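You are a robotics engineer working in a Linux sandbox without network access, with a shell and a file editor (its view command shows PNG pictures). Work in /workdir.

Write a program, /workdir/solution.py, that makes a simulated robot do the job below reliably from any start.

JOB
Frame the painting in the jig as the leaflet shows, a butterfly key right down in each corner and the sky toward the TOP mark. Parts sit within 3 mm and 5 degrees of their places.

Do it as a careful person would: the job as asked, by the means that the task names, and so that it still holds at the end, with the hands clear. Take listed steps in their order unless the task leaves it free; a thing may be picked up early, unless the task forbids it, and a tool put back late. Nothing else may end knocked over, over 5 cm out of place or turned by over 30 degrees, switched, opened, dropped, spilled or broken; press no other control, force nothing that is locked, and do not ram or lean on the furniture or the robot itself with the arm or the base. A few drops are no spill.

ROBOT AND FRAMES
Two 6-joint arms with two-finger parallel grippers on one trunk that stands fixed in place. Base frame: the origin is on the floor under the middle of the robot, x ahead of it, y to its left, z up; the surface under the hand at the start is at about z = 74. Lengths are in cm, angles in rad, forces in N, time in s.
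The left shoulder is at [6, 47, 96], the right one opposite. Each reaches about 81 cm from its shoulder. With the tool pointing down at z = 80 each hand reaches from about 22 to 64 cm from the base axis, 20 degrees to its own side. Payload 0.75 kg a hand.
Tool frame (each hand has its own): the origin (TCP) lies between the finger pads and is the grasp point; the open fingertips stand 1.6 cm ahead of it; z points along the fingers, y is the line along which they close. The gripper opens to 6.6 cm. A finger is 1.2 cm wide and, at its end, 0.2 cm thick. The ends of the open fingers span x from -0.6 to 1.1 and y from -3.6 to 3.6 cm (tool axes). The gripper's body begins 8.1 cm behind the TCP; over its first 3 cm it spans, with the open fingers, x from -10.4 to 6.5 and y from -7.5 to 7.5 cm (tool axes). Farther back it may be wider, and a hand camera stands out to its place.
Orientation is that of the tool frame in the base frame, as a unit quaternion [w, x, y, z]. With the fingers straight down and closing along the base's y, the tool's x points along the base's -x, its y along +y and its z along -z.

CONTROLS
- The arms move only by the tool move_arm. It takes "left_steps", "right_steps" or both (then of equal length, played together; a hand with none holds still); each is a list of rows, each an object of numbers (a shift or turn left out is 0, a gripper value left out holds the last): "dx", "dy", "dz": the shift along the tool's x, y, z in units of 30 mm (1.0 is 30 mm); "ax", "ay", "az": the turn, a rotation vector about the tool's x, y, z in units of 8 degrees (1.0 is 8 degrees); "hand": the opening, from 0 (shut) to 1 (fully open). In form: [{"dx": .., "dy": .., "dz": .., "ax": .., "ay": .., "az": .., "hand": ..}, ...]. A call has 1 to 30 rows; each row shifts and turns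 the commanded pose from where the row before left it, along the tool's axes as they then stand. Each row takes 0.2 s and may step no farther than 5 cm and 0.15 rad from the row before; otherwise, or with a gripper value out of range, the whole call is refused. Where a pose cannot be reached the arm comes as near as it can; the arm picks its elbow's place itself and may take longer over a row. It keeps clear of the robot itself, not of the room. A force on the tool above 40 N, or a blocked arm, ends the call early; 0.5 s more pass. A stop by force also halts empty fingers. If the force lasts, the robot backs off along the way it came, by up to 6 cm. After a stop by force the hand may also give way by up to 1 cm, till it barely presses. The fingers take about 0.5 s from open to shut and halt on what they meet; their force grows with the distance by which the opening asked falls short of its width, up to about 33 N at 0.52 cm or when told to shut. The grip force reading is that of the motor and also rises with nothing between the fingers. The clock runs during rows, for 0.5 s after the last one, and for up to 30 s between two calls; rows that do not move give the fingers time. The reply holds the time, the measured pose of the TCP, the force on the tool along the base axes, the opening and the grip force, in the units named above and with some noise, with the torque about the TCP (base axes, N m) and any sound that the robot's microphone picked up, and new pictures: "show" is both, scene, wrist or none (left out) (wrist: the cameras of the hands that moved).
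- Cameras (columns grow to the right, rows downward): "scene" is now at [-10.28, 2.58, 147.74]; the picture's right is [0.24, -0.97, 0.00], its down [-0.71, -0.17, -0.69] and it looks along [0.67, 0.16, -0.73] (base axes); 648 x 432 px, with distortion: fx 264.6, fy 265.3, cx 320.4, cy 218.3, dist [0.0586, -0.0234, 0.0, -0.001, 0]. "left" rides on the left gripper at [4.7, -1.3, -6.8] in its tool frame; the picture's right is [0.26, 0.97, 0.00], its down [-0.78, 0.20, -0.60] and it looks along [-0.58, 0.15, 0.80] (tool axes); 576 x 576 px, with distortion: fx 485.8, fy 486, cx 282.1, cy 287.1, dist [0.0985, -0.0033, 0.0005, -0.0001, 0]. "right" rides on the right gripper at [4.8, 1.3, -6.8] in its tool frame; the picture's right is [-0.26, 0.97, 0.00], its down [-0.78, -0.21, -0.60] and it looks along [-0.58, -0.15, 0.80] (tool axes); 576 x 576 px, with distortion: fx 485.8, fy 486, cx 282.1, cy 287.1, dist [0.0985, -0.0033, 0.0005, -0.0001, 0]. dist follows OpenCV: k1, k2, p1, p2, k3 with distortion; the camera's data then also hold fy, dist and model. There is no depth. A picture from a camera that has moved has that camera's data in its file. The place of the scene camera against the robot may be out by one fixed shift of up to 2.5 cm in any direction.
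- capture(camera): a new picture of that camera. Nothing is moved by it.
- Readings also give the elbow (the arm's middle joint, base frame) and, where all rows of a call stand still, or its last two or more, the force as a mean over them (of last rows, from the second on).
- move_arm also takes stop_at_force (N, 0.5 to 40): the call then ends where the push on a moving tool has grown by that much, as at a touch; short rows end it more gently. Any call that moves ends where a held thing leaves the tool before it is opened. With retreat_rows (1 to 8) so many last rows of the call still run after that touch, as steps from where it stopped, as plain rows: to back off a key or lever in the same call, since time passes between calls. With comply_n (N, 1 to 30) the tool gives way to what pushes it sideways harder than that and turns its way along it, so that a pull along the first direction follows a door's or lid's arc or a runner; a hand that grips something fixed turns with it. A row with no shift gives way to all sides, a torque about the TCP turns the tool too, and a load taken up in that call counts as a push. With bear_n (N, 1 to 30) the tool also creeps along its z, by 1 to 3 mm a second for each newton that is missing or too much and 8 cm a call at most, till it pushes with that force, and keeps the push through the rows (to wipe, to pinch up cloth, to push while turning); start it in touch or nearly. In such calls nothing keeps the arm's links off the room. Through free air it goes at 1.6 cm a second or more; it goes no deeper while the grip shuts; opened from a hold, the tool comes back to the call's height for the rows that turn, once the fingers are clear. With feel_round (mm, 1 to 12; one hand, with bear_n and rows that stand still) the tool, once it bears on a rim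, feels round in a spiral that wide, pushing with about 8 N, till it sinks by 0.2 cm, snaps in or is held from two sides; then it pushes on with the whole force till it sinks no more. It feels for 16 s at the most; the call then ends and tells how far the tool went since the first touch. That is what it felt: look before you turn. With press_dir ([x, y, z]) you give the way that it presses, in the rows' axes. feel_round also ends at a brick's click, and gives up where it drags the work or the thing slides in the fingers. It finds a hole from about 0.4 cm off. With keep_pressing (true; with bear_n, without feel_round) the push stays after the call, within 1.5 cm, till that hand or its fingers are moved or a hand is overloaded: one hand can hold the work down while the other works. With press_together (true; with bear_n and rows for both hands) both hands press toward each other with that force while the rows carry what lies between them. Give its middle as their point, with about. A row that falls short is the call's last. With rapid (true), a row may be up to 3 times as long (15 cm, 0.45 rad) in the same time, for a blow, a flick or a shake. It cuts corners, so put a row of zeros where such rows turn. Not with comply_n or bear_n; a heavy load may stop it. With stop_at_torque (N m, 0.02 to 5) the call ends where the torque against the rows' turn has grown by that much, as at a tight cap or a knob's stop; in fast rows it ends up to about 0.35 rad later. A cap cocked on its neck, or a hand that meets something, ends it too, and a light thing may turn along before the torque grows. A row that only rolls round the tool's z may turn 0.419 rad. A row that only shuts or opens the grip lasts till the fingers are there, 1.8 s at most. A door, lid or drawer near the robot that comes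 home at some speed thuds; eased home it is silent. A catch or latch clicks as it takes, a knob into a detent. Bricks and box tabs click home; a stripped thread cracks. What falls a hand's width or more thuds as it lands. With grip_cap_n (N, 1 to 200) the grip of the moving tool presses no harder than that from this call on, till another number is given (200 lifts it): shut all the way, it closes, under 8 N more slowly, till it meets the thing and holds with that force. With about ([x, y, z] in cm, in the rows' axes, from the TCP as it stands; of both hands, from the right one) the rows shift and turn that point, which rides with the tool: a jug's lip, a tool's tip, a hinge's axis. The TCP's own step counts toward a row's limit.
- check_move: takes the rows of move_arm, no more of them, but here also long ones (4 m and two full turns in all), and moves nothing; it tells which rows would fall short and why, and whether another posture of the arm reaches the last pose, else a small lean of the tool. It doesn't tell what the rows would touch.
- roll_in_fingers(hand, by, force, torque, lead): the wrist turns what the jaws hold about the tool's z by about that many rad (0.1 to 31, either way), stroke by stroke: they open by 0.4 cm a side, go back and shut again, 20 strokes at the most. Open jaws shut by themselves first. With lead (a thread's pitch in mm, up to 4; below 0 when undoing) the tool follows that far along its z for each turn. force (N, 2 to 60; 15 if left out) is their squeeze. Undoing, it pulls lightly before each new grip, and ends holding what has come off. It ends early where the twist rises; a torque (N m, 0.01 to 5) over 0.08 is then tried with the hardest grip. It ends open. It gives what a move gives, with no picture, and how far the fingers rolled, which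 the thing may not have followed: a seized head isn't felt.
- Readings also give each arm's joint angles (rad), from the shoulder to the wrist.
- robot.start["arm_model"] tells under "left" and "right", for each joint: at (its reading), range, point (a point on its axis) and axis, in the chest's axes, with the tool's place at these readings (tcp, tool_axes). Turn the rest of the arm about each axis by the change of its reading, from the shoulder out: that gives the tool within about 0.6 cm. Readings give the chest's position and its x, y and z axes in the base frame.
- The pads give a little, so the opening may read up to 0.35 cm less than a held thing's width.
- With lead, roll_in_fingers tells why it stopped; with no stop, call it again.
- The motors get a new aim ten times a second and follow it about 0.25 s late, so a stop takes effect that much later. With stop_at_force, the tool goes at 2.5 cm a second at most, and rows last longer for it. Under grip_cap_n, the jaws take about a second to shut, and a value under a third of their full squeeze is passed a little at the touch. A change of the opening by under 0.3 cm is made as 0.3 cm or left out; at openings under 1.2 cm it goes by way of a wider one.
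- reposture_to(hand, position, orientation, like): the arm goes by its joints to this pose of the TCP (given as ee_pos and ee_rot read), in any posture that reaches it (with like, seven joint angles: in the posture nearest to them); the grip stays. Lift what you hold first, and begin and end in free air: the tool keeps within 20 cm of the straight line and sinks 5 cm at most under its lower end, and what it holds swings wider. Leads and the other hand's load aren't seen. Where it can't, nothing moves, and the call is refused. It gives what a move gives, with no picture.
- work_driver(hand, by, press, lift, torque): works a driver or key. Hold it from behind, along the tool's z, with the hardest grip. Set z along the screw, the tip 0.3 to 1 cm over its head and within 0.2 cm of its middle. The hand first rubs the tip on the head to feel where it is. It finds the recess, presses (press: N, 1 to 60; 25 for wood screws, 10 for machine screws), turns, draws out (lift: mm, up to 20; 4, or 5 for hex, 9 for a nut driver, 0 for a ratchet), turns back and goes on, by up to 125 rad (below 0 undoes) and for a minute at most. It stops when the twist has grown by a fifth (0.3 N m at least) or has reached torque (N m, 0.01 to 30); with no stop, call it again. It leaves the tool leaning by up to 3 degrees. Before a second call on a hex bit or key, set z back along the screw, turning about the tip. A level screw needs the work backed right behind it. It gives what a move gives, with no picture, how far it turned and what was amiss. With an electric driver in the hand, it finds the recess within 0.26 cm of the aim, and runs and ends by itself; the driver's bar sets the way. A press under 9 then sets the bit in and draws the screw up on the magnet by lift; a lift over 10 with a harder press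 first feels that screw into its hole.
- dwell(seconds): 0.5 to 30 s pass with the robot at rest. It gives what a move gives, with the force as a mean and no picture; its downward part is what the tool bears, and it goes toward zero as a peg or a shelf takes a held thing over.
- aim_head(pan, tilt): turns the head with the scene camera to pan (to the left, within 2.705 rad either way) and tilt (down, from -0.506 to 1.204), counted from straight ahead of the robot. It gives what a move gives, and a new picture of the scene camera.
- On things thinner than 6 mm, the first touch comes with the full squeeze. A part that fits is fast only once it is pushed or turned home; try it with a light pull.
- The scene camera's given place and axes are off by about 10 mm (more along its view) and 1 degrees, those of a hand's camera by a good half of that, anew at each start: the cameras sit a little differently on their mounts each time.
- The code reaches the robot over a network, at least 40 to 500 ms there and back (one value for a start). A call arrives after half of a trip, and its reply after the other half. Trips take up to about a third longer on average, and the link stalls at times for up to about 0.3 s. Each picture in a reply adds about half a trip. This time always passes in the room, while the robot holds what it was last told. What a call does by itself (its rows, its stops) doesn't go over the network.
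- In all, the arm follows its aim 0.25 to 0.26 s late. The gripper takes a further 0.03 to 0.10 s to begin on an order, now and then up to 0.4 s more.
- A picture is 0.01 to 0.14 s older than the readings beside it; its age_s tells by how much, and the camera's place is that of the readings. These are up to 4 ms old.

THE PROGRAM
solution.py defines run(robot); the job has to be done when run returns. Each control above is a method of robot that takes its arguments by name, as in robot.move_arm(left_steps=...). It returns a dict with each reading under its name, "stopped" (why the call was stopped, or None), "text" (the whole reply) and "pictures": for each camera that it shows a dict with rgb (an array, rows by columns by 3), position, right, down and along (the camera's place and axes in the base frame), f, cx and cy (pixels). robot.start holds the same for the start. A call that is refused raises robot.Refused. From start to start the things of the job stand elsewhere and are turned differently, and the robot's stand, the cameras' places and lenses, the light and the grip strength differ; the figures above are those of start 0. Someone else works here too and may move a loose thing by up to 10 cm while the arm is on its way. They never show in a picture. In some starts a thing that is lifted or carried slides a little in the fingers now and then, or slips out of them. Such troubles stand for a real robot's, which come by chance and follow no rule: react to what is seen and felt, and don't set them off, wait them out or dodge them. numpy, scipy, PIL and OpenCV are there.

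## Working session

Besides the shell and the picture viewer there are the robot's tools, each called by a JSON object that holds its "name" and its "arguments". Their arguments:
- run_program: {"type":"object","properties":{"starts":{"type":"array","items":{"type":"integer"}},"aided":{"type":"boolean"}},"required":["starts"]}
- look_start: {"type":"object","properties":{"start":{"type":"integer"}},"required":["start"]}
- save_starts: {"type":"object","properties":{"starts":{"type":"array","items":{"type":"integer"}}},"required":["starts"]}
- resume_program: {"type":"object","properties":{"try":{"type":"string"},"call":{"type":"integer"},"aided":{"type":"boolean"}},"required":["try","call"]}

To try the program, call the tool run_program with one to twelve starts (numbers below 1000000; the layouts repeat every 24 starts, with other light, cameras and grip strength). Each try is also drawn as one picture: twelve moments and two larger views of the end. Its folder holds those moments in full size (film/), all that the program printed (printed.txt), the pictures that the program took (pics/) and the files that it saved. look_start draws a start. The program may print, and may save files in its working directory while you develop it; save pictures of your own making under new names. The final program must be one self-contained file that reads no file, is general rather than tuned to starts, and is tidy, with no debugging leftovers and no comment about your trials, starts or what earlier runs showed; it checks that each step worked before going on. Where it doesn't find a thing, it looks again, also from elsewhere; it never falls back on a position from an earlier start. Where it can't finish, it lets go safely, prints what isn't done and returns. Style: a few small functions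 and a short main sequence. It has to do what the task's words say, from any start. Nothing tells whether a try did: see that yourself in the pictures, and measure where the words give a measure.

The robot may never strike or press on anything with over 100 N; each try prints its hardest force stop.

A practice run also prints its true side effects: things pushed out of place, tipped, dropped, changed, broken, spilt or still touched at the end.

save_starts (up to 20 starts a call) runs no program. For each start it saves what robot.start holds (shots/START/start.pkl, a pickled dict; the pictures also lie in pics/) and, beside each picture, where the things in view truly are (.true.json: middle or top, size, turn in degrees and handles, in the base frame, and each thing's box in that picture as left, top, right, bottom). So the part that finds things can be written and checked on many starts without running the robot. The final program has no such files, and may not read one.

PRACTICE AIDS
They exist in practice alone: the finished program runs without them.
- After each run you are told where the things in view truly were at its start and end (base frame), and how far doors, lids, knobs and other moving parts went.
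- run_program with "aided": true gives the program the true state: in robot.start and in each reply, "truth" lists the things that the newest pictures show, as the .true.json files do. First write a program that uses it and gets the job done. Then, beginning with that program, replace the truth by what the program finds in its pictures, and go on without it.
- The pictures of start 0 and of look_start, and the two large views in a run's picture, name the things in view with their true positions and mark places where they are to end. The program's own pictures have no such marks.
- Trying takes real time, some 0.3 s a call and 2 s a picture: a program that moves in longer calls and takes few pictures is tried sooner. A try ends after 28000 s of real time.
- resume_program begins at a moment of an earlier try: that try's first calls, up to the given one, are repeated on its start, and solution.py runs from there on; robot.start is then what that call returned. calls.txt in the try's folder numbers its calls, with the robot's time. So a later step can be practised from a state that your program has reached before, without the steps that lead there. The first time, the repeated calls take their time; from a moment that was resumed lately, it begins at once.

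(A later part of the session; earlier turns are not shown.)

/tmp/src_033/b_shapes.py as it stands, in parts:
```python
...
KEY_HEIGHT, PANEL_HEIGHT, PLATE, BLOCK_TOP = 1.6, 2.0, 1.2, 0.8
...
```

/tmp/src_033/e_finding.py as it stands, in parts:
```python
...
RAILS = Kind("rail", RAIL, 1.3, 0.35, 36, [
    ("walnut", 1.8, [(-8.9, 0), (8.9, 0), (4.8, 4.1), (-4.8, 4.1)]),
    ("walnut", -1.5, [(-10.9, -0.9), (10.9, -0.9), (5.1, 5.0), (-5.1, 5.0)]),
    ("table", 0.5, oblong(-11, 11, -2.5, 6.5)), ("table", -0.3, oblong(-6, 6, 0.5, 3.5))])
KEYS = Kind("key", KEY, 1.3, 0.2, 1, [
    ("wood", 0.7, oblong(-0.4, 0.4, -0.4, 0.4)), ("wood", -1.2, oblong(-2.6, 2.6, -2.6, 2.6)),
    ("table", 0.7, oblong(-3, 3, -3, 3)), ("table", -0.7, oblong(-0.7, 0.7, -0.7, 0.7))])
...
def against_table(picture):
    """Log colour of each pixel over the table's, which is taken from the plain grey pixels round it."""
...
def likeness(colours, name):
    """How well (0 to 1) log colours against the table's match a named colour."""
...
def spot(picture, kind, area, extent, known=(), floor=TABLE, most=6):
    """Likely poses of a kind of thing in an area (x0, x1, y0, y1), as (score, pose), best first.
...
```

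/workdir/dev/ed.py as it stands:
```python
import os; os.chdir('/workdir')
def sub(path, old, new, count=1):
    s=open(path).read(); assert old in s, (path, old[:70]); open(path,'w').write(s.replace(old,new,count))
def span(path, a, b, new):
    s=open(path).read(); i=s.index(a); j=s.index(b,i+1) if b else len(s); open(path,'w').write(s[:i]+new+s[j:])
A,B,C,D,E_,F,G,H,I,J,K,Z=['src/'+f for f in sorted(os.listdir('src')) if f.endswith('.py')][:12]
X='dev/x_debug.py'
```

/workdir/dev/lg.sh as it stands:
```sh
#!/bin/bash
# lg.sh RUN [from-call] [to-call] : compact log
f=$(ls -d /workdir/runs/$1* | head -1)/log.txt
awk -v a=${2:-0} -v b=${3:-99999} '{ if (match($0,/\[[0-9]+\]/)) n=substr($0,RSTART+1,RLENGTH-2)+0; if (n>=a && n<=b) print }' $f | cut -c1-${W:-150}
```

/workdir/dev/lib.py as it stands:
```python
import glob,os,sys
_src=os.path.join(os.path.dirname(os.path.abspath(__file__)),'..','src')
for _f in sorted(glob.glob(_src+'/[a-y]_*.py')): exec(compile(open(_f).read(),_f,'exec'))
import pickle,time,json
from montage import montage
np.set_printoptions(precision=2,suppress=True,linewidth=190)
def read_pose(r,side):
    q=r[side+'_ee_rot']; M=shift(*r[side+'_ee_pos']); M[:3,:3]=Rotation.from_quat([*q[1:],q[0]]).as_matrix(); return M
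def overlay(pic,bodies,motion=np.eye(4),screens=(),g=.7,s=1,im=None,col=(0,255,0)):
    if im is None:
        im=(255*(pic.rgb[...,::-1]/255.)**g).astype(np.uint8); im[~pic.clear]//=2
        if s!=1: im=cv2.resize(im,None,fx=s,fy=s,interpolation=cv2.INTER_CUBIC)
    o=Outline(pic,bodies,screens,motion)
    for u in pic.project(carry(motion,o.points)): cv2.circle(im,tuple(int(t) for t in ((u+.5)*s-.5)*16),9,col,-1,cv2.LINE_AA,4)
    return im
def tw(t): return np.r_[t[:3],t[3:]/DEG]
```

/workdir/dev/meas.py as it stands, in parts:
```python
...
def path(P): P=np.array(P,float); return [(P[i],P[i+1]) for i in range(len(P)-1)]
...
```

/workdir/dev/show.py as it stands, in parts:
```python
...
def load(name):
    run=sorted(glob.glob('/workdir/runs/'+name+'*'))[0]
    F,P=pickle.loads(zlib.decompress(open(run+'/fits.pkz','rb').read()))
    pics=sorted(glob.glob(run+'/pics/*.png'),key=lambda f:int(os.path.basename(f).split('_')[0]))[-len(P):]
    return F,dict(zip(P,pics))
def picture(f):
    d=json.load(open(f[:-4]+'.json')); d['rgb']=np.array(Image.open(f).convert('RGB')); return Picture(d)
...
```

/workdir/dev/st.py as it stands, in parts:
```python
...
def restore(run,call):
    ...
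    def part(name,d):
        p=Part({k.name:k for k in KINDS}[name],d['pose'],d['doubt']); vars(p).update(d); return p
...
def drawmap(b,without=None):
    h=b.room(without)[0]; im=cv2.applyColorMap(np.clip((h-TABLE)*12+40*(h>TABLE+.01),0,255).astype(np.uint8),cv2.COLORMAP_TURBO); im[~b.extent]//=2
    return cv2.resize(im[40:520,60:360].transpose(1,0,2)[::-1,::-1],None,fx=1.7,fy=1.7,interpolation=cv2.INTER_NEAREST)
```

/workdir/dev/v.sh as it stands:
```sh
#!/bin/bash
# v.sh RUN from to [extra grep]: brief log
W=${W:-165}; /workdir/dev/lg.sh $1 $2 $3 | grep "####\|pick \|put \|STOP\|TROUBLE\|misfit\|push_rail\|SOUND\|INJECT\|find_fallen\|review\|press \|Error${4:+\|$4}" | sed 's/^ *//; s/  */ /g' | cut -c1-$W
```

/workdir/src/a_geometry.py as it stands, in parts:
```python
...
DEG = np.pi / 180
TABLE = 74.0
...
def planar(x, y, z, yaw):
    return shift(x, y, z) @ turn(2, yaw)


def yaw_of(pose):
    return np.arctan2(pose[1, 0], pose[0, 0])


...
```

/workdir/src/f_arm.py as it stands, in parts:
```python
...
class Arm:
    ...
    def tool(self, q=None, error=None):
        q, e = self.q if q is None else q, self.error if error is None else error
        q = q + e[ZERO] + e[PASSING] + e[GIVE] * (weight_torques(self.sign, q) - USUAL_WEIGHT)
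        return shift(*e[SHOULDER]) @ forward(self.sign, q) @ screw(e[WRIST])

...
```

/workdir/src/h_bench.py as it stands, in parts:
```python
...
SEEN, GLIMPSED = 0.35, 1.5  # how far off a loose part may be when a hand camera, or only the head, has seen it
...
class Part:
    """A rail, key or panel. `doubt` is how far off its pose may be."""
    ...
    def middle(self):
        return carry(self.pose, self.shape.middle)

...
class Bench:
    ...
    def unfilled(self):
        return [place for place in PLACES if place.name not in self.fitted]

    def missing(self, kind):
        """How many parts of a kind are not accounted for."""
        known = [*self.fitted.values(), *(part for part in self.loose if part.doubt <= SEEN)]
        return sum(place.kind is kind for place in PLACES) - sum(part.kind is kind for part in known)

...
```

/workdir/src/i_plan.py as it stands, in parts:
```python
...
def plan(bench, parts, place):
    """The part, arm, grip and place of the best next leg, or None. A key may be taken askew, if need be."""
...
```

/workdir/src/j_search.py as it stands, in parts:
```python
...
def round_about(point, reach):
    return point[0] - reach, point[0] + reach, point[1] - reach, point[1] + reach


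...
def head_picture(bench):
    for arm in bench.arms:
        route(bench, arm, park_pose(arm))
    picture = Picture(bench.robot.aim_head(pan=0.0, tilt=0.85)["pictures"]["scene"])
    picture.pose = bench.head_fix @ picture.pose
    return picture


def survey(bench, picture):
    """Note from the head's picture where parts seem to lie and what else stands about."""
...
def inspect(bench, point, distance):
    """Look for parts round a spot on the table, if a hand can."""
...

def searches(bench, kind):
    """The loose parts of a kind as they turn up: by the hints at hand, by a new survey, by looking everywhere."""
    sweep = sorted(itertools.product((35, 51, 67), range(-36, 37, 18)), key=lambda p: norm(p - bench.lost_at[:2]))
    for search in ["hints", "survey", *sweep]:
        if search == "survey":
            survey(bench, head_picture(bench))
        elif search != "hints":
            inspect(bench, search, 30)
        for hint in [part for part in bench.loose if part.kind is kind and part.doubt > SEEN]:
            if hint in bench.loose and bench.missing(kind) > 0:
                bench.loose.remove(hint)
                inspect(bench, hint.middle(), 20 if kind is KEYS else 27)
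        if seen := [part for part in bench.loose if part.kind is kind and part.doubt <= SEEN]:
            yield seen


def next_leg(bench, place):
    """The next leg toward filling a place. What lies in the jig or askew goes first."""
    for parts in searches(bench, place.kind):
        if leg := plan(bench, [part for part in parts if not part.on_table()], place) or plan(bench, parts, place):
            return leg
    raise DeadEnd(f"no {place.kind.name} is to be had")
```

```bash
cd /workdir/dev; cat > t_116.py <<'E'
from tru import *
b=restore('035_start116',416)
b.loose+=[Part(KEYS,planar(65.4,-15.5,TABLE,-135*DEG),SEEN),Part(KEYS,planar(65.4,-20.7,TABLE,-15*DEG),SEEN)]
k=[p for p in b.loose if p.kind is KEYS]
def rep():
  for kk in (k[:1],k[1:]):
    t=time.time(); leg=plan(b,kk,b.unfilled()[0]); print('%.1f s'%(time.time()-t),leg and (leg[1].side,leg[2].skew/DEG,leg[2].width,-np.arcsin(leg[2].tool[2,0])/DEG,leg[3].name))
rep()
pic=picture('/workdir/runs/035_start116/pics/365_scene.png'); pic.pose=b.head_fix@pic.pose
survey(b,pic); rep()
cv2.imwrite('m.png',drawmap(b))
E
python3 t_116.py; ./lg.sh 035_start116 321 324 | grep "align K\|is_new" | cut -c1-200
```

```text
2.8 s None
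2.7 s None
6.5 s ('right', np.float64(0.0), 1.05, np.float64(-39.99999999999999), 'table')
0.3 s ('right', 0.0, 1.05, np.float64(-39.99999999999999), 'bottom right key')
    [321] =align K pic321 s0.29 n93 d[-0.64  2.9   0.05] r[ 0.2  0.  -7.6]
    [321] =align K pic321 s0.27 n94 d[0.64 1.9  0.08] r[ 0.2 -0.1  5.9]
    [321] =align K pic321 s0.26 n85 d[1.16 0.92 0.08] r[  0.1  -0.1 -10. ]
    [321] =align K pic321 s0.34 n94 d[-1.02  3.55  0.07] r[0.2 0.  2.2]
    [321] =align K pic321 s0.37 n94 d[0.03 2.3  0.05] r[ 0.2  0.  19.5]
    [321] =align K pic321 s0.34 n98 d[1.35 0.46 0.06] r[  0.   -0.1 -10.2]
    [321] =align K pic321 s0.37 n93 d[-0.18 -0.12 -0.01] r[0. 0. 5.]
    [321] =align K pic321 s0.34 n74 d[2.81 1.38 0.23] r[ 0.2 -0.4  4.1]
    [321] =align K pic321 s0.36 n80 d[1.2  1.46 0.13] r[  0.2  -0.2 -13.6]
    [321] =align K pic321 s0.28 n132 d[0.09 0.85 0.02] r[ 0.  -0.  -3.5]
    [321] =align K pic321 s0.21 n141 d[-0.5   0.65  0.01] r[  0.   0. -18.]
    [321] =align K pic321 s0.23 n114 d[0.84 1.33 0.05] r[ 0.1 -0.1 13.9]
    [321] =align K pic321 s0.25 n126 d[0.53 1.29 0.07] r[ 0.1 -0.1 -4.5]
    [321] =align K pic321 s0.28 n132 d[ 0.08  0.58 -0.  ] r[ 0.   0.  37.5]
    [321] =align K pic321 s0.27 n132 d[0.09 0.85 0.02] r[ 0.  -0.  25.3]
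    [321] =align K pic321 s0.25 n129 d[0.53 1.34 0.05] r[ 0.1 -0.   2. ]
    [321] =align K pic321 s0.24 n127 d[0.05 0.05 0.01] r[ 0.   0.  -2.2]
    [321] =align K pic321 s0.25 n134 d[-0.13 -0.    0.01] r[ 0.  -0.  10.6]
    [321] =align K pic321 s0.29 n93 d[0.98 0.31 0.06] r[ 0.  -0.1 -8.9]
    [321] =align K pic321 s0.30 n96 d[ 1.88 -0.89  0.06] r[-0.  -0.2  6.4]
    [321] =align K pic321 s0.26 n84 d[ 1.52 -0.89  0.03] r[-0.1 -0.1 -9.9]
    [321] =align K pic321 s0.35 n93 d[0.45 1.   0.05] r[ 0.1 -0.1  1. ]
    [321] =align K pic321 s0.36 n94 d[ 1.26 -0.5   0.04] r[ 0.  -0.1 19.6]
    [321] =align K pic321 s0.37 n96 d[ 1.25 -0.52  0.04] r[ -0.   -0.1 -10.2]
    [321] =align K pic321 s0.37 n86 d[ 0.18 -0.02  0.04] r[ 0.  -0.1 -3.5]
    [321] =align K pic321 s0.35 n86 d[0.21 0.06 0.  ] r[ 0.  -0.   0.9]
    [321] =align K pic321 s0.36 n84 d[0.07 0.08 0.01] r[ 0.  -0.   3.4]
    [321] =align K pic321 s0.36 n85 d[0.02 0.15 0.01] r[ 0.  -0.   0.3]
    [324] =align K pic324 s0.28 n89 d[0.88 1.46 0.04] r[ 0.  -0.1  7.7]
    [324] =align K pic324 s0.70 n81 d[1.09 0.93 0.02] r[ 0.  -0.  14.4]
    [324] =align K pic324 s0.69 n80 d[1.09 0.93 0.02] r[  0.   -0.  -15.6]
    [324] =align K pic324 s0.41 n87 d[ 3.95 -2.15  0.1 ] r[-0.  -0.2 -4. ]
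    [324] =align K pic324 s0.33 n91 d[0.96 0.01 0.03] r[-0.  -0.1  0. ]
    [324] =align K pic324 s0.35 n93 d[0.22 0.85 0.  ] r[ 0.  -0.  -3.4]
    [324] =align K pic324 s0.48 n79 d[0.13 0.14 0.02] r[-0.  -0.  -0.2]
    [324] =align K pic324 s0.45 n77 d[0.2  0.15 0.02] r[ 0.  -0.   0.1]
    [324] =align K pic324 s0.41 n87 d[-0.37 -0.41 -0.02] r[ 0.  0. -7.]
    [324] =is_new_part False s0.70 n81 clear 0.02
    [324] =align K pic324 s0.61 n100 d[0.42 0.5  0.03] r[ -0.   -0.1 -16.1]
    [324] =align K pic324 s0.41 n75 d[4.54 1.37 0.18] r[ -0.1  -0.4 -12.6]
    [324] =align K pic324 s0.34 n95 d[1.25 0.86 0.04] r[-0.  -0.1  1.7]
    [324] =align K pic324 s0.41 n87 d[3.45 1.63 0.13] r[-0.1 -0.3  7.3]
    [324] =align K pic324 s0.37 n89 d[3.47 2.76 0.14] r[ -0.   -0.4 -19.3]
    [324] =align K pic324 s0.62 n100 d[0.42 0.5  0.03] r[-0.  -0.1 13.9]
    [324] =align K pic324 s0.46 n93 d[0.3  0.1  0.01] r[-0.  0. -4.]
    [324] =align K pic324 s0.42 n91 d[ 0.1   0.12 -0.01] r[ 0.   0.  -2.2]
    [324] =align K pic324 s0.41 n88 d[ 0.13 -0.01  0.  ] r[-0.  -0.   4.8]
    [324] =is_new_part False s0.62 n100 clear 0.03
    [324] =align K pic324 s0.25 n64 d[1.1  1.66 0.11] r[-0.1 -0.2  9.2]
    [324] =align K pic324 s0.26 n67 d[-0.27  1.39 -0.02] r[  0.    0.  -17.8]
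    [324] =align K pic324 s0.17 n76 d[-0.74  0.85 -0.04] r[  0.    0.1 -22.5]
    [324] =align K pic324 s0.20 n82 d[-0.98  0.78 -0.07] r[ 0.   0.1 -0.8]
    [324] =align K pic324 s0.23 n84 d[-0.46  0.9  -0.04] r[  0.    0.1 -17.5]
    [324] =align K pic324 s0.14 n75 d[0.58 0.08 0.05] r[-0.  -0.1 19.4]
    [324] =align K pic324 s0.21 n72 d[ 0.15  0.04 -0.  ] r[ 0. -0. -8.]
    [324] =align K pic324 s0.26 n64 d[1.22 0.29 0.11] r[-0.  -0.2 -4.9]
    [324] =align K pic324 s0.21 n73 d[ 0.09 -0.06  0.01] r[-0.  -0.  -4.6]
    [324] =align K pic324 s0.43 n69 d[-3.55  4.1  -0.15] r[0.  0.2 4.2]
```

View /workdir/dev/m.png

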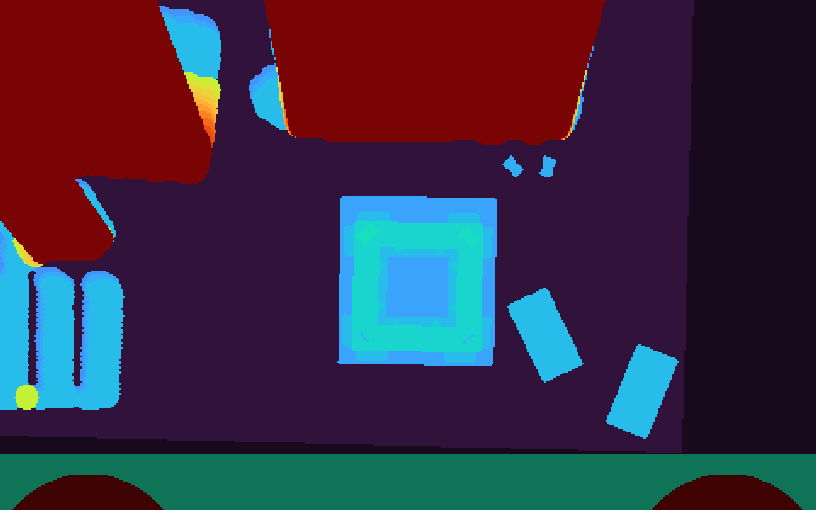

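```bash
cd /workdir; python3 - <<'E'
import sys; sys.path.insert(0,'dev')
from ed import *
span(J,'def searches(','def next_leg','''def follow_hints(bench, kind):
    for hint in [part for part in bench.loose if part.kind is kind and part.doubt > SEEN]:
        if hint in bench.loose and bench.missing(kind) > 0:
            bench.loose.remove(hint)
            inspect(bench, hint.middle(), 20 if kind is KEYS else 27)


def searches(bench, kind):
    """Look ever harder for a kind of part, pausing after each step: by the hints at hand, with the head, everywhere.

    A new find calls for a new survey, since the head may have taken it for an obstacle.
    """
    sweep = sorted(itertools.product((35, 51, 67), range(-36, 37, 18)), key=lambda p: norm(p - bench.lost_at[:2]))
    surveyed = None
    while sweep:
        follow_hints(bench, kind)
        yield [part for part in bench.loose if part.kind is kind and part.doubt <= SEEN]
        if surveyed is None or bench.missing(kind) < surveyed:
            surveyed = bench.missing(kind)
            survey(bench, head_picture(bench))
        else:
            inspect(bench, sweep.pop(0), 30)
    yield [part for part in bench.loose if part.kind is kind and part.doubt <= SEEN]


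''')
E
cat runs/035_start134/printed.txt; W=190 dev/v.sh 035_start134 0 400
```

```text
At the top rail: a rail in the jig has been shifted
At the bottom rail: the rail cannot be lined up
At the bottom rail: the left arm was stopped: stopped in row 6 (left hand): the force on the tool passed its limit at 46 N (the readings are from after the stop); the commanded pose is now the measured one
At the bottom rail: the left arm was stopped: stopped in row 7 (left hand): the force on the tool passed its limit at 44 N (the readings are from after the stop); the commanded pose is now the measured one
At the bottom rail: the left hand cannot reach there
At the bottom rail: the left hand cannot reach there
At the bottom rail: the left hand cannot reach there
At the bottom rail: the left hand cannot reach there
At the bottom rail: the left arm was stopped: stopped in row 5 (left hand): the force on the tool passed its limit at 49 N (the readings are from after the stop); the commanded pose is now the measured one
At the bottom rail: the left hand cannot reach there
At the bottom rail: the rail slipped out
At the bottom rail: the grip on the rail failed
At the bottom rail: the rail is not where it was
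At the bottom rail: the rail slipped out
At the bottom rail: the grip on the rail failed
At the bottom rail: the grip on the rail failed
At the bottom rail: the grip on the rail failed
At the bottom rail: the rail is not where it was
At the bottom rail: the rail does not go in
At the bottom rail: the rail does not go in
At the bottom rail: the rail does not go in
At the bottom rail: the rail does not go in
At the bottom rail: the rail does not go in
At the bottom rail: the rail does not go in
Not done: bottom rail, left rail, right rail, top right key, top left key, bottom right key, bottom left key, barn panel, spruce panel
[27] #### fill top rail t=61 real=86
[34] pick left rail (53.22 19.20 74.00 y-141.9 t0.0) tilt -35 x 4.0 w 3.0 h 1.3
[44] put top rail (55.51 -0.94 75.20 y101.8 t0.0)
[62] =misfit [3.84 0. ] off (-0.02 1.91 0.00 y12.2 t0.0) []
[62] push_rail (55.83 -1.06 75.20 y102.0 t0.0)
[65] TROUBLE a rail in the jig has been shifted
[65] #### fill top rail t=154 real=241
[65] find_fallen rail [53.73 -1.51 76.1 ]
[71] =find_fallen [] | truth []
[71] pick left rail (40.29 29.27 74.00 y-1.2 t0.0) tilt -35 x 4.0 w 3.0 h 1.3
[80] put top rail (55.51 -0.94 75.20 y101.8 t0.0)
[103] =misfit [3.99 0. ] off (-0.06 2.05 0.00 y12.3 t0.0) []
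[103] push_rail (55.69 -1.10 75.20 y102.1 t0.0)
[116] =misfit [0.21 0. ] off (-0.02 0.05 0.00 y1.0 t0.0) []
[116] #### fill bottom rail t=272 real=372
[116] pick left rail (35.48 21.75 74.00 y140.7 t0.0) tilt -18 x 0.3 w 3.0 h 1.2
[126] put bottom rail (39.64 -0.99 75.20 y-90.2 t0.0)
[164] TROUBLE the rail cannot be lined up
[164] #### fill bottom rail t=350 real=453
[165] put table (33.00 26.00 74.00 y-105.0 t0.0)
[169] STOP stopped in row 6 (left hand): the force on the tool passed its limit at 46 N (the readings are from after the stop); the commanded pose is now the measured one ['stops so far:
[170] TROUBLE the left arm was stopped: stopped in row 6 (left hand): the force on the tool passed its limit at 46 N (the readings are from after the stop); the commanded pose is now the
[170] #### fill bottom rail t=362 real=468
[170] put table (53.00 24.00 74.00 y15.0 t0.0)
[181] STOP stopped in row 7 (left hand): the force on the tool passed its limit at 44 N (the readings are from after the stop); the commanded pose is now the measured one ['stops so fa
[182] TROUBLE the left arm was stopped: stopped in row 7 (left hand): the force on the tool passed its limit at 44 N (the readings are from after the stop); the commanded pose is now t
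[182] #### fill bottom rail t=384 real=491
[183] put table (49.00 30.00 74.00 y165.0 t0.0)
[184] TROUBLE the left hand cannot reach there
[184] #### fill bottom rail t=386 real=498
[184] put table (39.00 28.00 74.00 y165.0 t0.0)
[185] TROUBLE the left hand cannot reach there
[185] #### fill bottom rail t=386 real=503
[185] put table (43.00 22.00 74.00 y180.0 t0.0)
[186] TROUBLE the left hand cannot reach there
[186] #### fill bottom rail t=386 real=508
[186] put table (53.00 18.00 74.00 y-165.0 t0.0)
[187] TROUBLE the left hand cannot reach there
[187] #### fill bottom rail t=386 real=513
[187] put table (33.00 30.00 74.00 y-105.0 t0.0)
[192] STOP stopped in row 5 (left hand): the force on the tool passed its limit at 49 N (the readings are from after the stop); the commanded pose is now the measured one ['stops so far:
[193] TROUBLE the left arm was stopped: stopped in row 5 (left hand): the force on the tool passed its limit at 49 N (the readings are from after the stop); the commanded pose is now the
[193] #### fill bottom rail t=407 real=529
[193] put table (53.00 32.00 74.00 y180.0 t0.0)
[194] TROUBLE the left hand cannot reach there
[194] #### fill bottom rail t=407 real=533
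[194] put table (57.00 28.00 74.00 y-90.0 t0.0)
[196] STOP stopped in row 30 (left hand): the held thing left the tool; the commanded pose is now the measured one ['stops so far: 3, the hardest at 49 N'] 0.0 6.58
[197] TROUBLE the rail slipped out
[197] #### fill bottom rail t=417 real=540
[199] find_fallen rail [59.45 27.97 79.63]
[206] =find_fallen ['(54.59 26.53 74.85 y92.5 t5.3) mid [52.53 26.48 75.93]'] | truth []
[206] pick left rail (54.59 26.53 74.85 y92.5 t5.3) tilt -10 x 0.2 w 3.0 h 1.5
[217] TROUBLE the grip on the rail failed
[217] #### fill bottom rail t=503 real=754
[218] pick left rail (54.33 26.23 74.01 y92.2 t8.3) tilt -10 x -1.2 w 3.0 h 1.4
[220] TROUBLE the rail is not where it was
[220] #### fill bottom rail t=521 real=825
[220] find_fallen rail [52.34 26.16 75.21]
[222] =find_fallen ['(50.67 25.63 74.00 y94.1 t0.0) mid [48.53 25.48 74.9 ]', '(50.63 25.90 74.00 y94.0 t0.0) mid [48.48 25.75 74.9 ]'] | truth []
[222] pick left rail (50.67 25.63 74.00 y94.1 t0.0) tilt -24 x -1.0 w 3.0 h 1.2
[231] STOP stopped in row 3 (left hand): the held thing left the tool; the commanded pose is now the measured one ['stops so far: 3, the hardest at 49 N'] 0.0 6.58
[232] TROUBLE the rail slipped out
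[232] #### fill bottom rail t=568 real=972
[234] find_fallen rail [48.14 26.01 75.59]
[236] =find_fallen ['(48.80 25.65 74.00 y92.5 t0.0) mid [46.66 25.55 74.9 ]', '(48.86 25.55 74.29 y92.3 t3.9) mid [46.65 25.48 75.05]'] | truth []
[236] pick left rail (48.86 25.55 74.29 y92.3 t3.9) tilt -10 x -1.2 w 3.0 h 1.4
[248] TROUBLE the grip on the rail failed
[248] #### fill bottom rail t=608 real=1028
[249] pick left rail (48.80 25.65 74.00 y92.5 t0.0) tilt -24 x -1.0 w 3.0 h 1.2
[261] TROUBLE the grip on the rail failed
[261] #### fill bottom rail t=652 real=1120
[267] pick left rail (54.14 25.95 74.00 y94.7 t0.0) tilt -18 x 1.7 w 3.0 h 1.2
[278] TROUBLE the grip on the rail failed
[278] #### fill bottom rail t=708 real=1225
[279] pick left rail (54.08 25.98 74.00 y94.6 t0.0) tilt -18 x 1.7 w 3.0 h 1.2
[281] TROUBLE the rail is not where it was
[281] #### fill bottom rail t=726 real=1285
[306] pick left rail (40.42 35.85 74.00 y2.9 t0.0) tilt -24 x -0.4 w 3.0 h 1.2
[315] put table (47.00 30.00 74.00 y-105.0 t0.0)
[325] pick left rail (47.04 29.94 74.00 y-104.7 t0.0) tilt -18 x 0.3 w 3.0 h 1.2
[334] put bottom rail (39.64 -0.99 75.20 y-90.2 t0.0)
[373] TROUBLE the rail does not go in
[373] #### fill bottom rail t=936 real=1605
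[374] put table (41.00 14.00 74.00 y15.0 t0.0)
[386] review_rails 
[391] =misfit [0.15 0. ] off (0.05 0.02 0.00 y0.8 t0.0) []
[391] pick left rail (40.99 13.99 74.00 y15.0 t0.0) tilt -30 x 0.5 w 3.0 h 1.2
[400] put bottom rail (39.64 -0.99 75.20 y-90.2 t0.0)
```

```bash
cd /workdir; dev/lg.sh 035_start134 60 72 | grep -v "=align R pic6[6-9]\|=align R pic7" | cut -c1-190 | head -70; python3 dev/show.py 035_start134 62 65 67 69 71 104 cols=3 s=0.75 2>&1 | tail -3
```

```text
[61] =fingers_to 6.60 -> 6.61
[62] =align J pic62 s0.74 n353 d[-0.01  0.01 -0.03] r[0.2 0.1 0. ]
[62] =align R pic62 s0.66 n332 d[ 0.22 -0.07  0.  ] r[0.  0.  0.3]
[62] =align R pic62 s0.77 n336 d[ 0.19 -0.04 -0.06] r[-0.1  0.6  0.2]
[62] =misfit [3.84 0.  ] off (-0.02 1.91 0.00 y12.2 t0.0) []
[62] push_rail (55.83 -1.06 75.20 y102.0 t0.0)
  [63] =route l q[-0.15 -0.52  2.19  0.    1.47 -0.15] miss [ 1. 13. -3. -3. -1.  1.]
  [64] =route r q[ 0.79  0.92  1.04 -0.11  0.71 -1.16] miss [ -7.   9. -19.   3.  17.  -0.]
  [65] =align J pic65 s0.64 n237 d[ 0.23 -0.21 -0.08] r[ 0.3  0.4 -0.3]
  [65] =align R pic65 s0.05 n191 d[-0.34 -0.11  0.  ] r[0.  0.  0.2]
  [65] TROUBLE a rail in the jig has been shifted
[65] #### fill top rail t=154 real=241
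[65] find_fallen rail [53.73 -1.51 76.1 ]
  [66] =route r q[ 0.73  0.77  0.83 -0.12  1.08 -2.68] miss [-3.  2. -7.  5.  4. -6.]
  [67] =align J pic67 s0.69 n996 d[-0.04 -0.04  0.04] r[0.  0.1 0.1]
  [67] =spot barn panel 0.11@43,-15,15 0.06@45,-19,-60 0.03@39,-11,120 0.03@54,10,150
  [67] =spot spruce panel 0.10@42,-14,-75 0.09@37,-16,-150 0.04@47,-13,30 0.03@54,10,150
  [67] =spot rail 0.57@37,-15,-150 0.40@44,-19,-20 0.40@41,-10,120 0.39@36,-13,180
  [67] =spot key 0.61@64,-14,0 0.32@44,-17,0 0.23@38,-11,0 0.23@41,-16,0
    [67] =align K pic67 s0.32 n119 d[-0.58  0.11 -0.01] r[ 0.   0.  11.2]
    [67] =align K pic67 s0.35 n110 d[ 0.45  0.58 -0.01] r[0. 0. 8.]
    [67] =align K pic67 s0.23 n109 d[-0.45  0.2   0.  ] r[-0.   0.  18.4]
    [67] =align K pic67 s0.69 n86 d[ 0.24 -0.31 -0.  ] r[-0.  -0.  24.9]
    [67] =align K pic67 s0.69 n84 d[ 0.24 -0.31 -0.  ] r[-0.  -0.  -5.1]
    [67] =align K pic67 s0.69 n84 d[ 0.24 -0.3   0.  ] r[  0.   -0.  -34.6]
    [67] =align K pic67 s0.30 n99 d[-0.02  0.01 -0.  ] r[-0.   0.  -2.8]
    [67] =align K pic67 s0.30 n97 d[ 0.03  0.3  -0.01] r[ 0.1 -0.  12.9]
    [67] =align K pic67 s0.37 n81 d[ 0.02 -0.23 -0.01] r[ 0.   0.  -7.8]
    [67] =is_new_part True s0.69 n86 clear -0.00
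  [67] =check_part True (64.36 -13.82 74.00 y114.9 t0.0)
  [67] =check_part False (57.74 -1.05 75.20 y89.8 t0.0) mid [55.59 -1.05 76.1 ] []
  [67] =spot rail 0.41@49,5,50 0.39@40,-13,-170
  [67] =check_part False (48.83 5.49 75.20 y50.0 t0.0) mid [47.18  6.87 76.1 ] []
  [67] =check_part False (39.73 -13.41 75.20 y-170.0 t0.0) mid [ 40.1  -15.53  76.1 ] []
  [68] =route r q[ 0.5   0.55  1.12  0.25  1.37 -0.9 ] miss [-3.  1. -2. -0. -4. -2.]
  [69] =align J pic69 s0.63 n819 d[-0.11  0.08  0.16] r[ 0.5  0.1 -0. ]
  [69] =spot barn panel 0.30@74,10,75 0.19@71,3,-120 0.14@69,9,150 0.12@77,18,60
  [69] =spot spruce panel 0.15@76,10,60 0.13@70,2,-135 0.12@69,9,165 0.10@72,13,105
  [69] =spot rail 0.52@77,8,90 0.46@71,6,-110 0.38@58,10,140 0.34@71,11,-130
  [69] =spot key 0.27@75,15,0 0.26@63,-14,0 0.25@69,1,0 0.24@65,-8,0
  [69] =check_part False (57.74 -1.05 75.20 y89.8 t0.0) mid [55.59 -1.05 76.1 ] []
  [69] =spot rail 0.42@41,4,-120 0.39@55,9,180
  [69] =check_part False (41.48 3.74 75.20 y-120.0 t0.0) mid [43.34  2.66 76.1 ] []
    [69] =is_new_part False s0.47 n161 clear -0.51
  [69] =check_part False (54.78 8.99 75.20 y180.0 t0.0) mid [54.78  6.84 76.1 ] []
  [70] =route r q[ 0.73  0.77  0.83 -0.11  1.08 -2.69] miss [-2.  1.  1.  4.  2. -3.]
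  [71] =align J pic71 s0.69 n997 d[0.08 0.08 0.04] r[ 0.1 -0.1  0.1]
  [71] =spot barn panel 0.10@43,-15,15 0.07@45,-19,-60 0.03@39,-11,120 0.03@54,10,150
  [71] =spot spruce panel 0.10@42,-14,-75 0.09@37,-16,-150 0.04@47,-13,30 0.03@54,10,150
  [71] =spot rail 0.58@38,-18,20 0.44@43,-10,110 0.43@40,-20,50 0.39@43,-19,-20
  [71] =spot key 0.33@44,-17,0 0.24@41,-16,0 0.19@38,-16,0 0.15@38,-10,0
  [71] =check_part False (57.74 -1.05 75.20 y89.8 t0.0) mid [55.59 -1.05 76.1 ] []
  [71] =spot rail 0.41@49,5,50 0.40@40,-13,-170
  [71] =check_part False (48.83 5.49 75.20 y50.0 t0.0) mid [47.18  6.87 76.1 ] []
  [71] =check_part False (39.73 -13.41 75.20 y-170.0 t0.0) mid [ 40.1  -15.53  76.1 ] []
[71] =find_fallen [] | truth []
[71] pick left rail (40.29 29.27 74.00 y-1.2 t0.0) tilt -35 x 4.0 w 3.0 h 1.3
  [72] =route r q[-0.15 -0.52  2.19  0.    1.47 -0.15] miss [ 1. 17. -3. -2. -2.  6.]
    pic=picture(files[c]); fits=[f for f in F if f[0]==c]
                ~~~~~^^^
KeyError: 104
```

```bash
cd /workdir; python3 dev/show.py 035_start134 62 65 67 69 103 116 cols=3 s=0.75 o=0 2>&1 | tail -3; dev/lg.sh 035_start134 44 62 | cut -c1-170 | head -70
```

```text
[44] put top rail (55.51 -0.94 75.20 y101.8 t0.0)
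  [45] =align R pic45 s0.75 n276 d[-0.11 -0.14 -0.  ] r[ 0.1  0.5 -0.1]
  [45] =align J pic45 s0.73 n175 d[ 0.04  0.05 -0.06] r[ 1.1  0.  -0. ]
  [47] =route l q[0.63 0.98 0.89 0.49 0.86 2.16] miss [-2.  0.  1.  0.  5. -7.]
  [48] =align R pic48 s0.76 n277 d[-0.11  0.22 -0.07] r[-0.1  0.2 -0. ]
  [48] =align J pic48 s0.75 n137 d[ 0.03 -0.05  0.01] r[-0.  -0.3  0.1]
  [50] =to l 2.2 off [ 0.28 -0.24  0.45] [-0.6 -0.7  0.2] F[-2.  2.  2.]
  [51] =align R pic51 s0.77 n275 d[-0.1   0.22 -0.07] r[-0.2  0.2  0. ]
  [51] =align J pic51 s0.68 n151 d[ 0.    0.   -0.14] r[ 0.4 -0.1 -0.2]
    [53] =to l 1.0 off [-0.27  0.08 -0.36] [ 0.8  0.5 -0.2] F[-5.  2.  0.]
    [54] =align R pic54 s0.69 n277 d[-0.1   0.19 -0.08] r[-0.9  0.3 -0. ]
    [54] =align J pic54 s0.74 n109 d[ 0.02  0.02 -0.13] r[ 0.5 -0.5 -0. ]
    [56] =to l 1.0 off [-0.03  0.07 -0.14] [-0.2  0.3 -0. ] F[-8.  4.  2.]
    [57] =align R pic57 s0.72 n276 d[-0.11  0.19 -0.1 ] r[-0.8  0.5 -0. ]
    [57] =align J pic57 s0.72 n119 d[ 0.03 -0.02 -0.1 ] r[ 0.4 -0.3  0. ]
  [57] =line_up (55.62 -0.88 76.10 y102.1 t0.2) truth []
  [57] on l 1.0 off [ 0.09  0.05 -0.08] [-0.1  0.4  0. ] F[-8.  4.  2.]
  [58] =on l 0.0 off [ 0.1  -0.04 -0.08] [-0.2  0.1 -0.1] F[-7.  5.  2.]
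  [58] let_go (55.61 -0.99 75.13 y101.7 t0.3)
    [59] =fingers_to 4.01 -> 4.00
[61] =fingers_to 6.60 -> 6.61
[62] =align J pic62 s0.74 n353 d[-0.01  0.01 -0.03] r[0.2 0.1 0. ]
[62] =align R pic62 s0.66 n332 d[ 0.22 -0.07  0.  ] r[0.  0.  0.3]
[62] =align R pic62 s0.77 n336 d[ 0.19 -0.04 -0.06] r[-0.1  0.6  0.2]
[62] =misfit [3.84 0.  ] off (-0.02 1.91 0.00 y12.2 t0.0) []
[62] push_rail (55.83 -1.06 75.20 y102.0 t0.0)
```

View /workdir/dev/m.png

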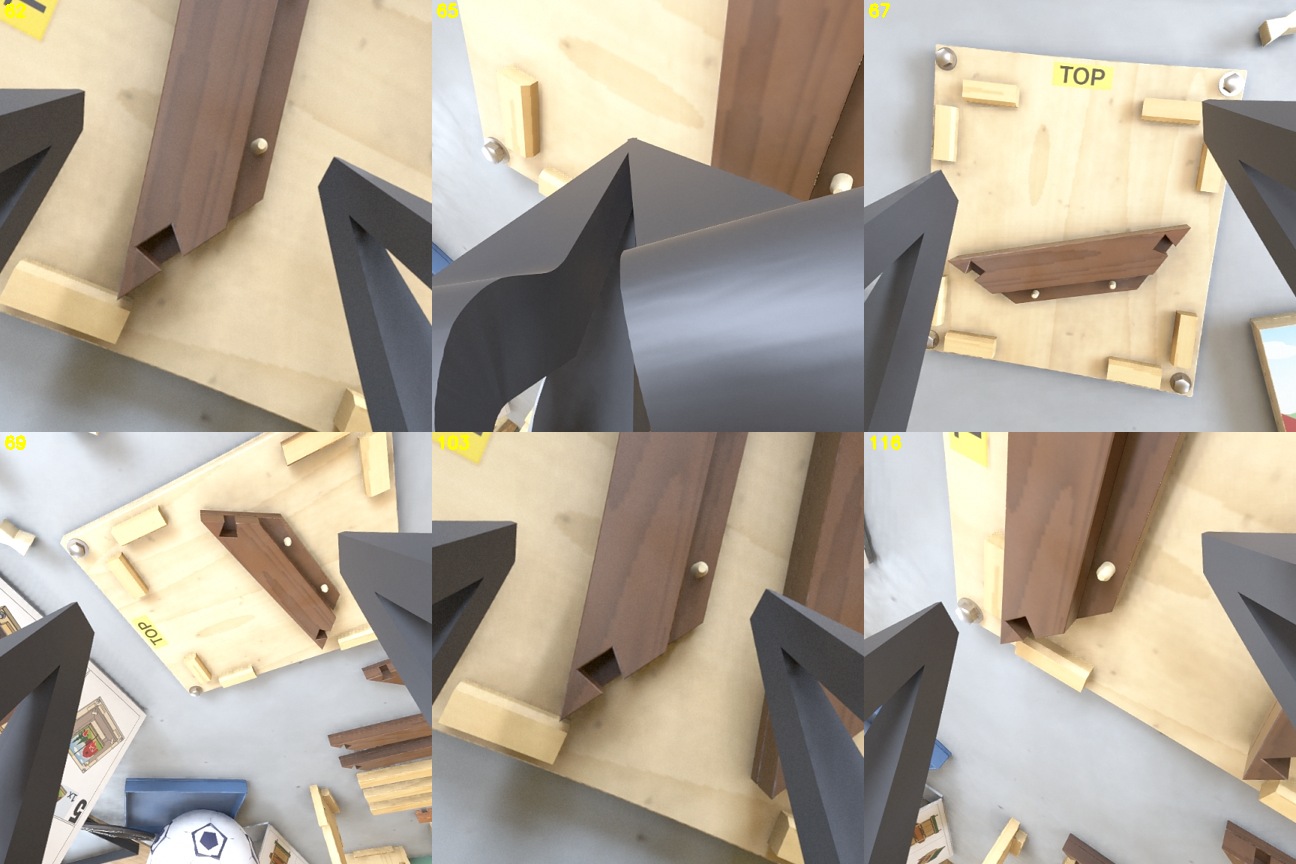

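```bash
cd /workdir/dev; cat > t_134.py <<'E'
from tru import *
from show import load
F,files=load('035_start134'); b=restore('035_start134',65); ims=[]
for c in (67,69):
    pic=picture(files[c]); f=[f for f in F if f[0]==c][-1]; pic.pose=f[1]; pic.clear=np.unpackbits(f[7]).reshape(576,576)>0
    col=against_table(pic); w=likeness(col,'walnut'); t=likeness(col,'table')
    ims+=[pic.rgb[...,::-1].copy(),(np.dstack([t,w,w])*255).astype(np.uint8)]
    if c==67: print(np.exp(col[365,270]),np.exp(col[350,330]),pic.rgb[365,270],np.exp(col[250,270]))
    print([(round(s,2),P[:2,3],yaw_of(P)/DEG) for s,P in spot(pic,RAILS,round_about([53.7,-1.5],14),b.extent,[],TABLE+PLATE,3)])
cv2.imwrite('m.png',cv2.resize(np.hstack(ims),None,fx=.55,fy=.55))
E
python3 t_134.py; cat ../src/c_vision.py
```

```text
[0.67 0.45 0.32] [0.64 0.42 0.29] [128  90  65] [1.32 1.26 1.01]
[(np.float32(0.41), array([48.8,  5.5]), np.float64(50.0)), (np.float32(0.39), array([ 39.7, -13.4]), np.float64(-170.00000000000003)), (np.float32(0.37), array([61.05,  3.4 ]), np.float64(90.0))]
[(np.float32(0.42), array([41.45,  3.75]), np.float64(-120.00000000000001)), (np.float32(0.4), array([41.1 , 11.45]), np.float64(50.0)), (np.float32(0.39), array([54.75,  9.  ]), np.float64(180.0))]
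# ---------------------------------------------------------------- matching shapes to pictures

Fit = namedtuple("Fit", "motion score count weight")
BINS = 8


class Picture:
    """A picture with its camera's pose (x right, y down, z ahead) and lens."""

    def __init__(self, data):
        self.rgb = np.asarray(data["rgb"])
        self.pose = shift(*data["position"])
        self.pose[:3, :3] = Rotation.from_matrix(
            np.array([data["right"], data["down"], data["along"]]).T).as_matrix()
        self.focal = np.array([data["f"], data.get("fy", data["f"])])
        self.middle = np.array([data["cx"], data["cy"]])
        self.dist = np.array(data.get("dist", np.zeros(5)), float)
        self.size = np.array(self.rgb.shape[1::-1])
        self.smooth = cv2.GaussianBlur(self.rgb.astype(np.float32), (0, 0), 0.8)
        self.tone = cv2.GaussianBlur(16 * np.sqrt(self.rgb.astype(np.float32)), (0, 0), 0.8)
        self.anchored = False  # whether the jig in it has told the camera's pose
        self.blank([])

    def blank(self, bodies):
        """Leave out the pixels that show these bodies."""
        self.clear, self.maps = ~self.silhouette(bodies, 5), {}

    def project(self, points):
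        local = (np.asarray(points, float) - self.pose[:3, 3]) @ self.pose[:3, :3]
        x, y = np.moveaxis(local[..., :2] / np.maximum(local[..., 2:], 0.2), -1, 0)
        k1, k2, p1, p2, k3 = self.dist
        r = np.minimum(x * x + y * y, 2.5)
        gain = 1 + r * (k1 + r * (k2 + r * k3))
        bent = [x * gain + 2 * p1 * x * y + p2 * (r + 2 * x * x),
                y * gain + 2 * p2 * x * y + p1 * (r + 2 * y * y)]
        return np.stack(bent, -1) * self.focal + self.middle

    def on_plane(self, pixels, z):
        """Where the rays of these pixels meet the level plane at height z."""
        flat = (np.reshape(pixels, (-1, 1, 2)) - self.middle) / self.focal
        rays = np.c_[cv2.undistortPoints(flat, np.eye(3), self.dist)[:, 0], np.ones(len(flat))]
        rays = rays @ self.pose[:3, :3].T
        return self.pose[:3, 3] + rays * (z - self.pose[2, 3]) / np.minimum(rays[:, 2:], -1e-3)

    def shows(self, pixels, border=4, mask=True):
        inside = ((pixels >= border) & (pixels < self.size - border)).all(-1)
        u, v = np.moveaxis(np.clip(pixels, 0, self.size - 1).round().astype(int), -1, 0)
        return inside & (self.clear & mask)[v, u]

    def silhouette(self, bodies, grow=0):
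        mask = np.zeros(self.rgb.shape[:2], np.uint8)
        for body in bodies:
            for solid in body.shape.solids:
                pixels = np.clip(self.project(carry(body.pose, solid)), -4000, 4000)
                cv2.fillConvexPoly(mask, cv2.convexHull(pixels.round().astype(np.int32)), 1)
        return cv2.dilate(mask, np.ones((2 * grow + 1,) * 2, np.uint8)) > 0

    def edge_map(self, scale):
        """Edge strength (0 to 1) for each direction of the normal, in cells of `scale` pixels."""
        if scale not in self.maps and scale == 1:
            gx, gy = (cv2.Sobel(self.tone, cv2.CV_32F, *d, scale=0.25) for d in ((1, 0), (0, 1)))
            xx, xy, yy = (cv2.GaussianBlur((a * b).sum(2), (0, 0), 0.8)
                          for a, b in ((gx, gx), (gx, gy), (gy, gy)))
            double = np.arange(BINS, dtype=np.float32)[:, None, None] * (2 * np.pi / BINS)
            ridge = np.hypot(xx - yy, 2 * xy) + 1e-6
            facing = np.maximum((np.cos(double) * (xx - yy) + np.sin(double) * 2 * xy) / ridge, 0)
            self.maps[1] = facing ** 2 * (self.clear * ridge / (ridge + 250)).astype(np.float32)
        elif scale not in self.maps:
            self.maps[scale] = np.array([
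                cv2.GaussianBlur(cv2.dilate(layer, np.ones((scale, scale), np.uint8))
                                 [scale // 2::scale, scale // 2::scale], (0, 0), 0.7)
                for layer in self.edge_map(1)])
        return self.maps[scale]

    def edge_sum(self, pixels, bins, scale):
        """For each row of pixels, the summed strength of the edges there that run the given ways."""
        layers, cells = self.edge_map(scale), ((pixels + 0.5) / scale).astype(int)
        u, v = np.moveaxis(np.clip(cells, 0, np.array(layers.shape[:0:-1]) - 1), -1, 0)
        return (layers[bins, v, u] * ((u == cells[..., 0]) & (v == cells[..., 1]))).sum(1)


class Outline:
    """The edge points of some bodies that one picture can show, evenly spread over it."""

    def __init__(self, picture, bodies, screens, motion):
        self.picture = picture
        bodies = [Body(b.shape, motion @ b.pose) for b in bodies]
        points = np.concatenate([carry(b.pose, b.shape.points) for b in bodies])
        tangents = np.concatenate([b.shape.tangents @ b.pose[:3, :3].T for b in bodies])
        pixels = picture.project(points)
        run = picture.project(points + 0.01 * tangents) - pixels
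        length = norm(run, axis=1) + 1e-9
        keep = (np.diff(np.cumsum(length * 10) // 4, prepend=0) > 0) & picture.shows(pixels)
        for body in bodies + list(screens):
            back = inv(body.pose)
            keep[keep] = ~body.shape.hides(carry(back, picture.pose[:3, 3]), carry(back, points[keep]))
        self.points = carry(inv(motion), points[keep])
        self.normals = (run / length[:, None])[keep] @ np.array([[0, -1], [1, 0]])
        self.bins = np.round(np.arctan2(self.normals[:, 1], self.normals[:, 0]) * BINS / np.pi).astype(int) % BINS

    def linearise(self, motion, modes):
        """Pixels after the motion, and how each mode (a twist) moves them."""
        points = carry(motion, self.points)
        pixels = self.picture.project(points)
        moved = points[:, None] + 1e-3 * (modes[:, :3] + np.cross(modes[:, 3:], points[:, None]))
        return pixels, (self.picture.project(moved) - pixels[:, None]) * 1e3

    def edges(self, pixels, window):
        """Offset along each normal to the best edge within the window, and its strength."""
        steps = np.arange(-window - 1, window + 1.01, 0.5)
        side = self.normals @ np.array([[0, 1], [-1, 0]])
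        grid = pixels[:, None] + steps[:, None] * self.normals[:, None]
        profile = sum(cv2.remap(self.picture.tone, (grid + k * side[:, None]).astype(np.float32), None,
                                cv2.INTER_LINEAR) for k in (-2, -1, 0, 1, 2)) / 5
        slope = norm(profile[:, 2:] - profile[:, :-2], axis=2)
        before, here, after = slope[:, :-2], slope[:, 1:-1], slope[:, 2:]
        steps = steps[2:-2]
        peak = (here >= before) & (here >= after) & self.picture.shows(grid[:, 2:-2], 1)
        strength = peak * here ** 2 / (here ** 2 + 25)
        best = np.arange(len(pixels)), (strength * here ** 0.3 * np.exp(-(steps / window) ** 2)).argmax(1)
        bend = np.minimum(before[best] - 2 * here[best] + after[best], -1e-6)
        return steps[best[1]] + np.clip(0.25 * (before[best] - after[best]) / bend, -0.3, 0.3), strength[best]


def coarse_guesses(outlines, modes, centre, spread):
    """The few most promising mixes of the modes round `centre`, by a search from coarse to fine."""
    parts = []
    motion = screw_of(centre, modes, outlines)
    for outline in outlines:
        few = slice(None, None, 1 + len(outline.points) * len(outlines) // 260)
        pixels, moves = outline.linearise(motion, modes)
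        parts.append((outline.picture, pixels[few], moves[few], outline.normals[few], outline.bins[few]))
    across = np.concatenate([np.einsum("nkd,nd->nk", p[2], p[3]) for p in parts])
    firmness = across.T @ across / len(across)

    def scatter(shape, pixels):
        """Random mixes that move the edges by about so many pixels, and no more than the modes allow."""
        root = np.linalg.cholesky(inv(np.eye(len(modes)) + firmness / pixels ** 2))
        return RANDOM.normal(size=(*shape, len(modes))) @ root.T

    def merit(mixes, scale):
        total = 0
        for picture, pixels, moves, _, bins in parts:
            total = total + picture.edge_sum(pixels + np.tensordot(mixes - centre, moves, (1, 1)), bins, scale)
        return total / len(across) - 0.003 * (mixes ** 2).sum(1)

    reach = min(np.sqrt(np.trace(firmness)), 2 * spread)
    scales = [s for s in (8, 4, 2) if s < reach / 2.5] + [1]
    mixes = centre + 1.2 * scatter([int(np.clip(200 * reach, 400, 5000))], spread)
    mixes[0] = centre
    mixes = mixes[np.argsort(-merit(mixes, scales[0]))[:32]]
    for scale in np.repeat(scales, 3):
        tries = mixes[:, None] + scatter((len(mixes), 24), 0.6 * scale) * 0.8
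        tries[:, 0] = mixes
        merits = merit(tries.reshape(-1, len(modes)), scale).reshape(len(mixes), -1)
        mixes = tries[np.arange(len(mixes)), merits.argmax(1)]
        mixes = mixes[np.argsort(-merits.max(1))[:max(8, int(len(mixes) * 0.9))]]
    distinct = [mixes[0]]
    for mix in mixes:
        if min(np.std(across @ (mix - other)) for other in distinct) > 1.2:
            distinct.append(mix)
    return distinct[:3]


def polish(outlines, modes, mix, windows):
    """Robust least squares on the distances to the nearest edges."""
    for window in windows:
        motion = screw_of(mix, modes, outlines)
        slopes, offsets, strengths = [], [], []
        for outline in outlines:
            pixels, moves = outline.linearise(motion, np.eye(6))
            offset, strength = outline.edges(pixels, window)
            slopes.append(np.einsum("nkd,nd->nk", moves, outline.normals))
            offsets.append(offset)
            strengths.append(strength)
        slopes, offsets, strengths = map(np.concatenate, (slopes, offsets, strengths))
        across, step = slopes @ modes.T, np.zeros(len(mix))
        for _ in range(4):
            miss = offsets - across @ step
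            weights = strengths / (1 + (miss / (0.3 * window)) ** 2) ** 2
            step = np.linalg.solve(across.T @ (across * weights[:, None]) + np.eye(len(mix)),
                                   across.T @ (weights * offsets) - mix)
        mix = mix + step
    score = np.mean(strengths * np.exp(-(miss / 1.0) ** 2))
    return mix, score, slopes.T @ (slopes * weights[:, None])


def screw_of(mix, modes, outlines):
    twist = mix @ modes
    centre = np.concatenate([o.points for o in outlines]).mean(0)
    return screw(np.r_[twist[:3] + np.cross(twist[3:], centre), twist[3:]], centre)


def align(jobs, modes):
    """The rigid motion that lays bodies onto their edges in pictures.

    jobs: (picture, bodies to match, bodies that may hide them) for each picture.
    modes: twists of one standard deviation each, along which the motion is sought.
    """
    def outlines_after(motion):
        found = [Outline(*job, motion) for job in jobs]
        return [o for o in found if len(o.points) >= 8]

    best, best_merit = Fit(np.eye(4), 0.0, 0, np.zeros((6, 6))), -np.inf
    best_mix = np.zeros(len(modes))
    for spread in (1000, 10, 3):
        outlines = outlines_after(best.motion)
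        if not outlines:
            break
        guesses = coarse_guesses(outlines, modes, best_mix, spread)
        guesses.append(polish(outlines, modes, guesses[0], (14, 12, 9, 6, 4) if spread > 3 else (5, 4))[0])
        for mix in guesses:
            seen = outlines_after(screw_of(mix, modes, outlines))
            if seen:
                mix, score, weight = polish(seen, modes, mix, (3, 3, 2, 2, 1.5))
                if score - 0.003 * mix @ mix > best_merit:
                    best_merit, best_mix = score - 0.003 * mix @ mix, mix
                    best = Fit(screw_of(mix, modes, seen), score, sum(len(o.points) for o in seen), weight)
    return best
```

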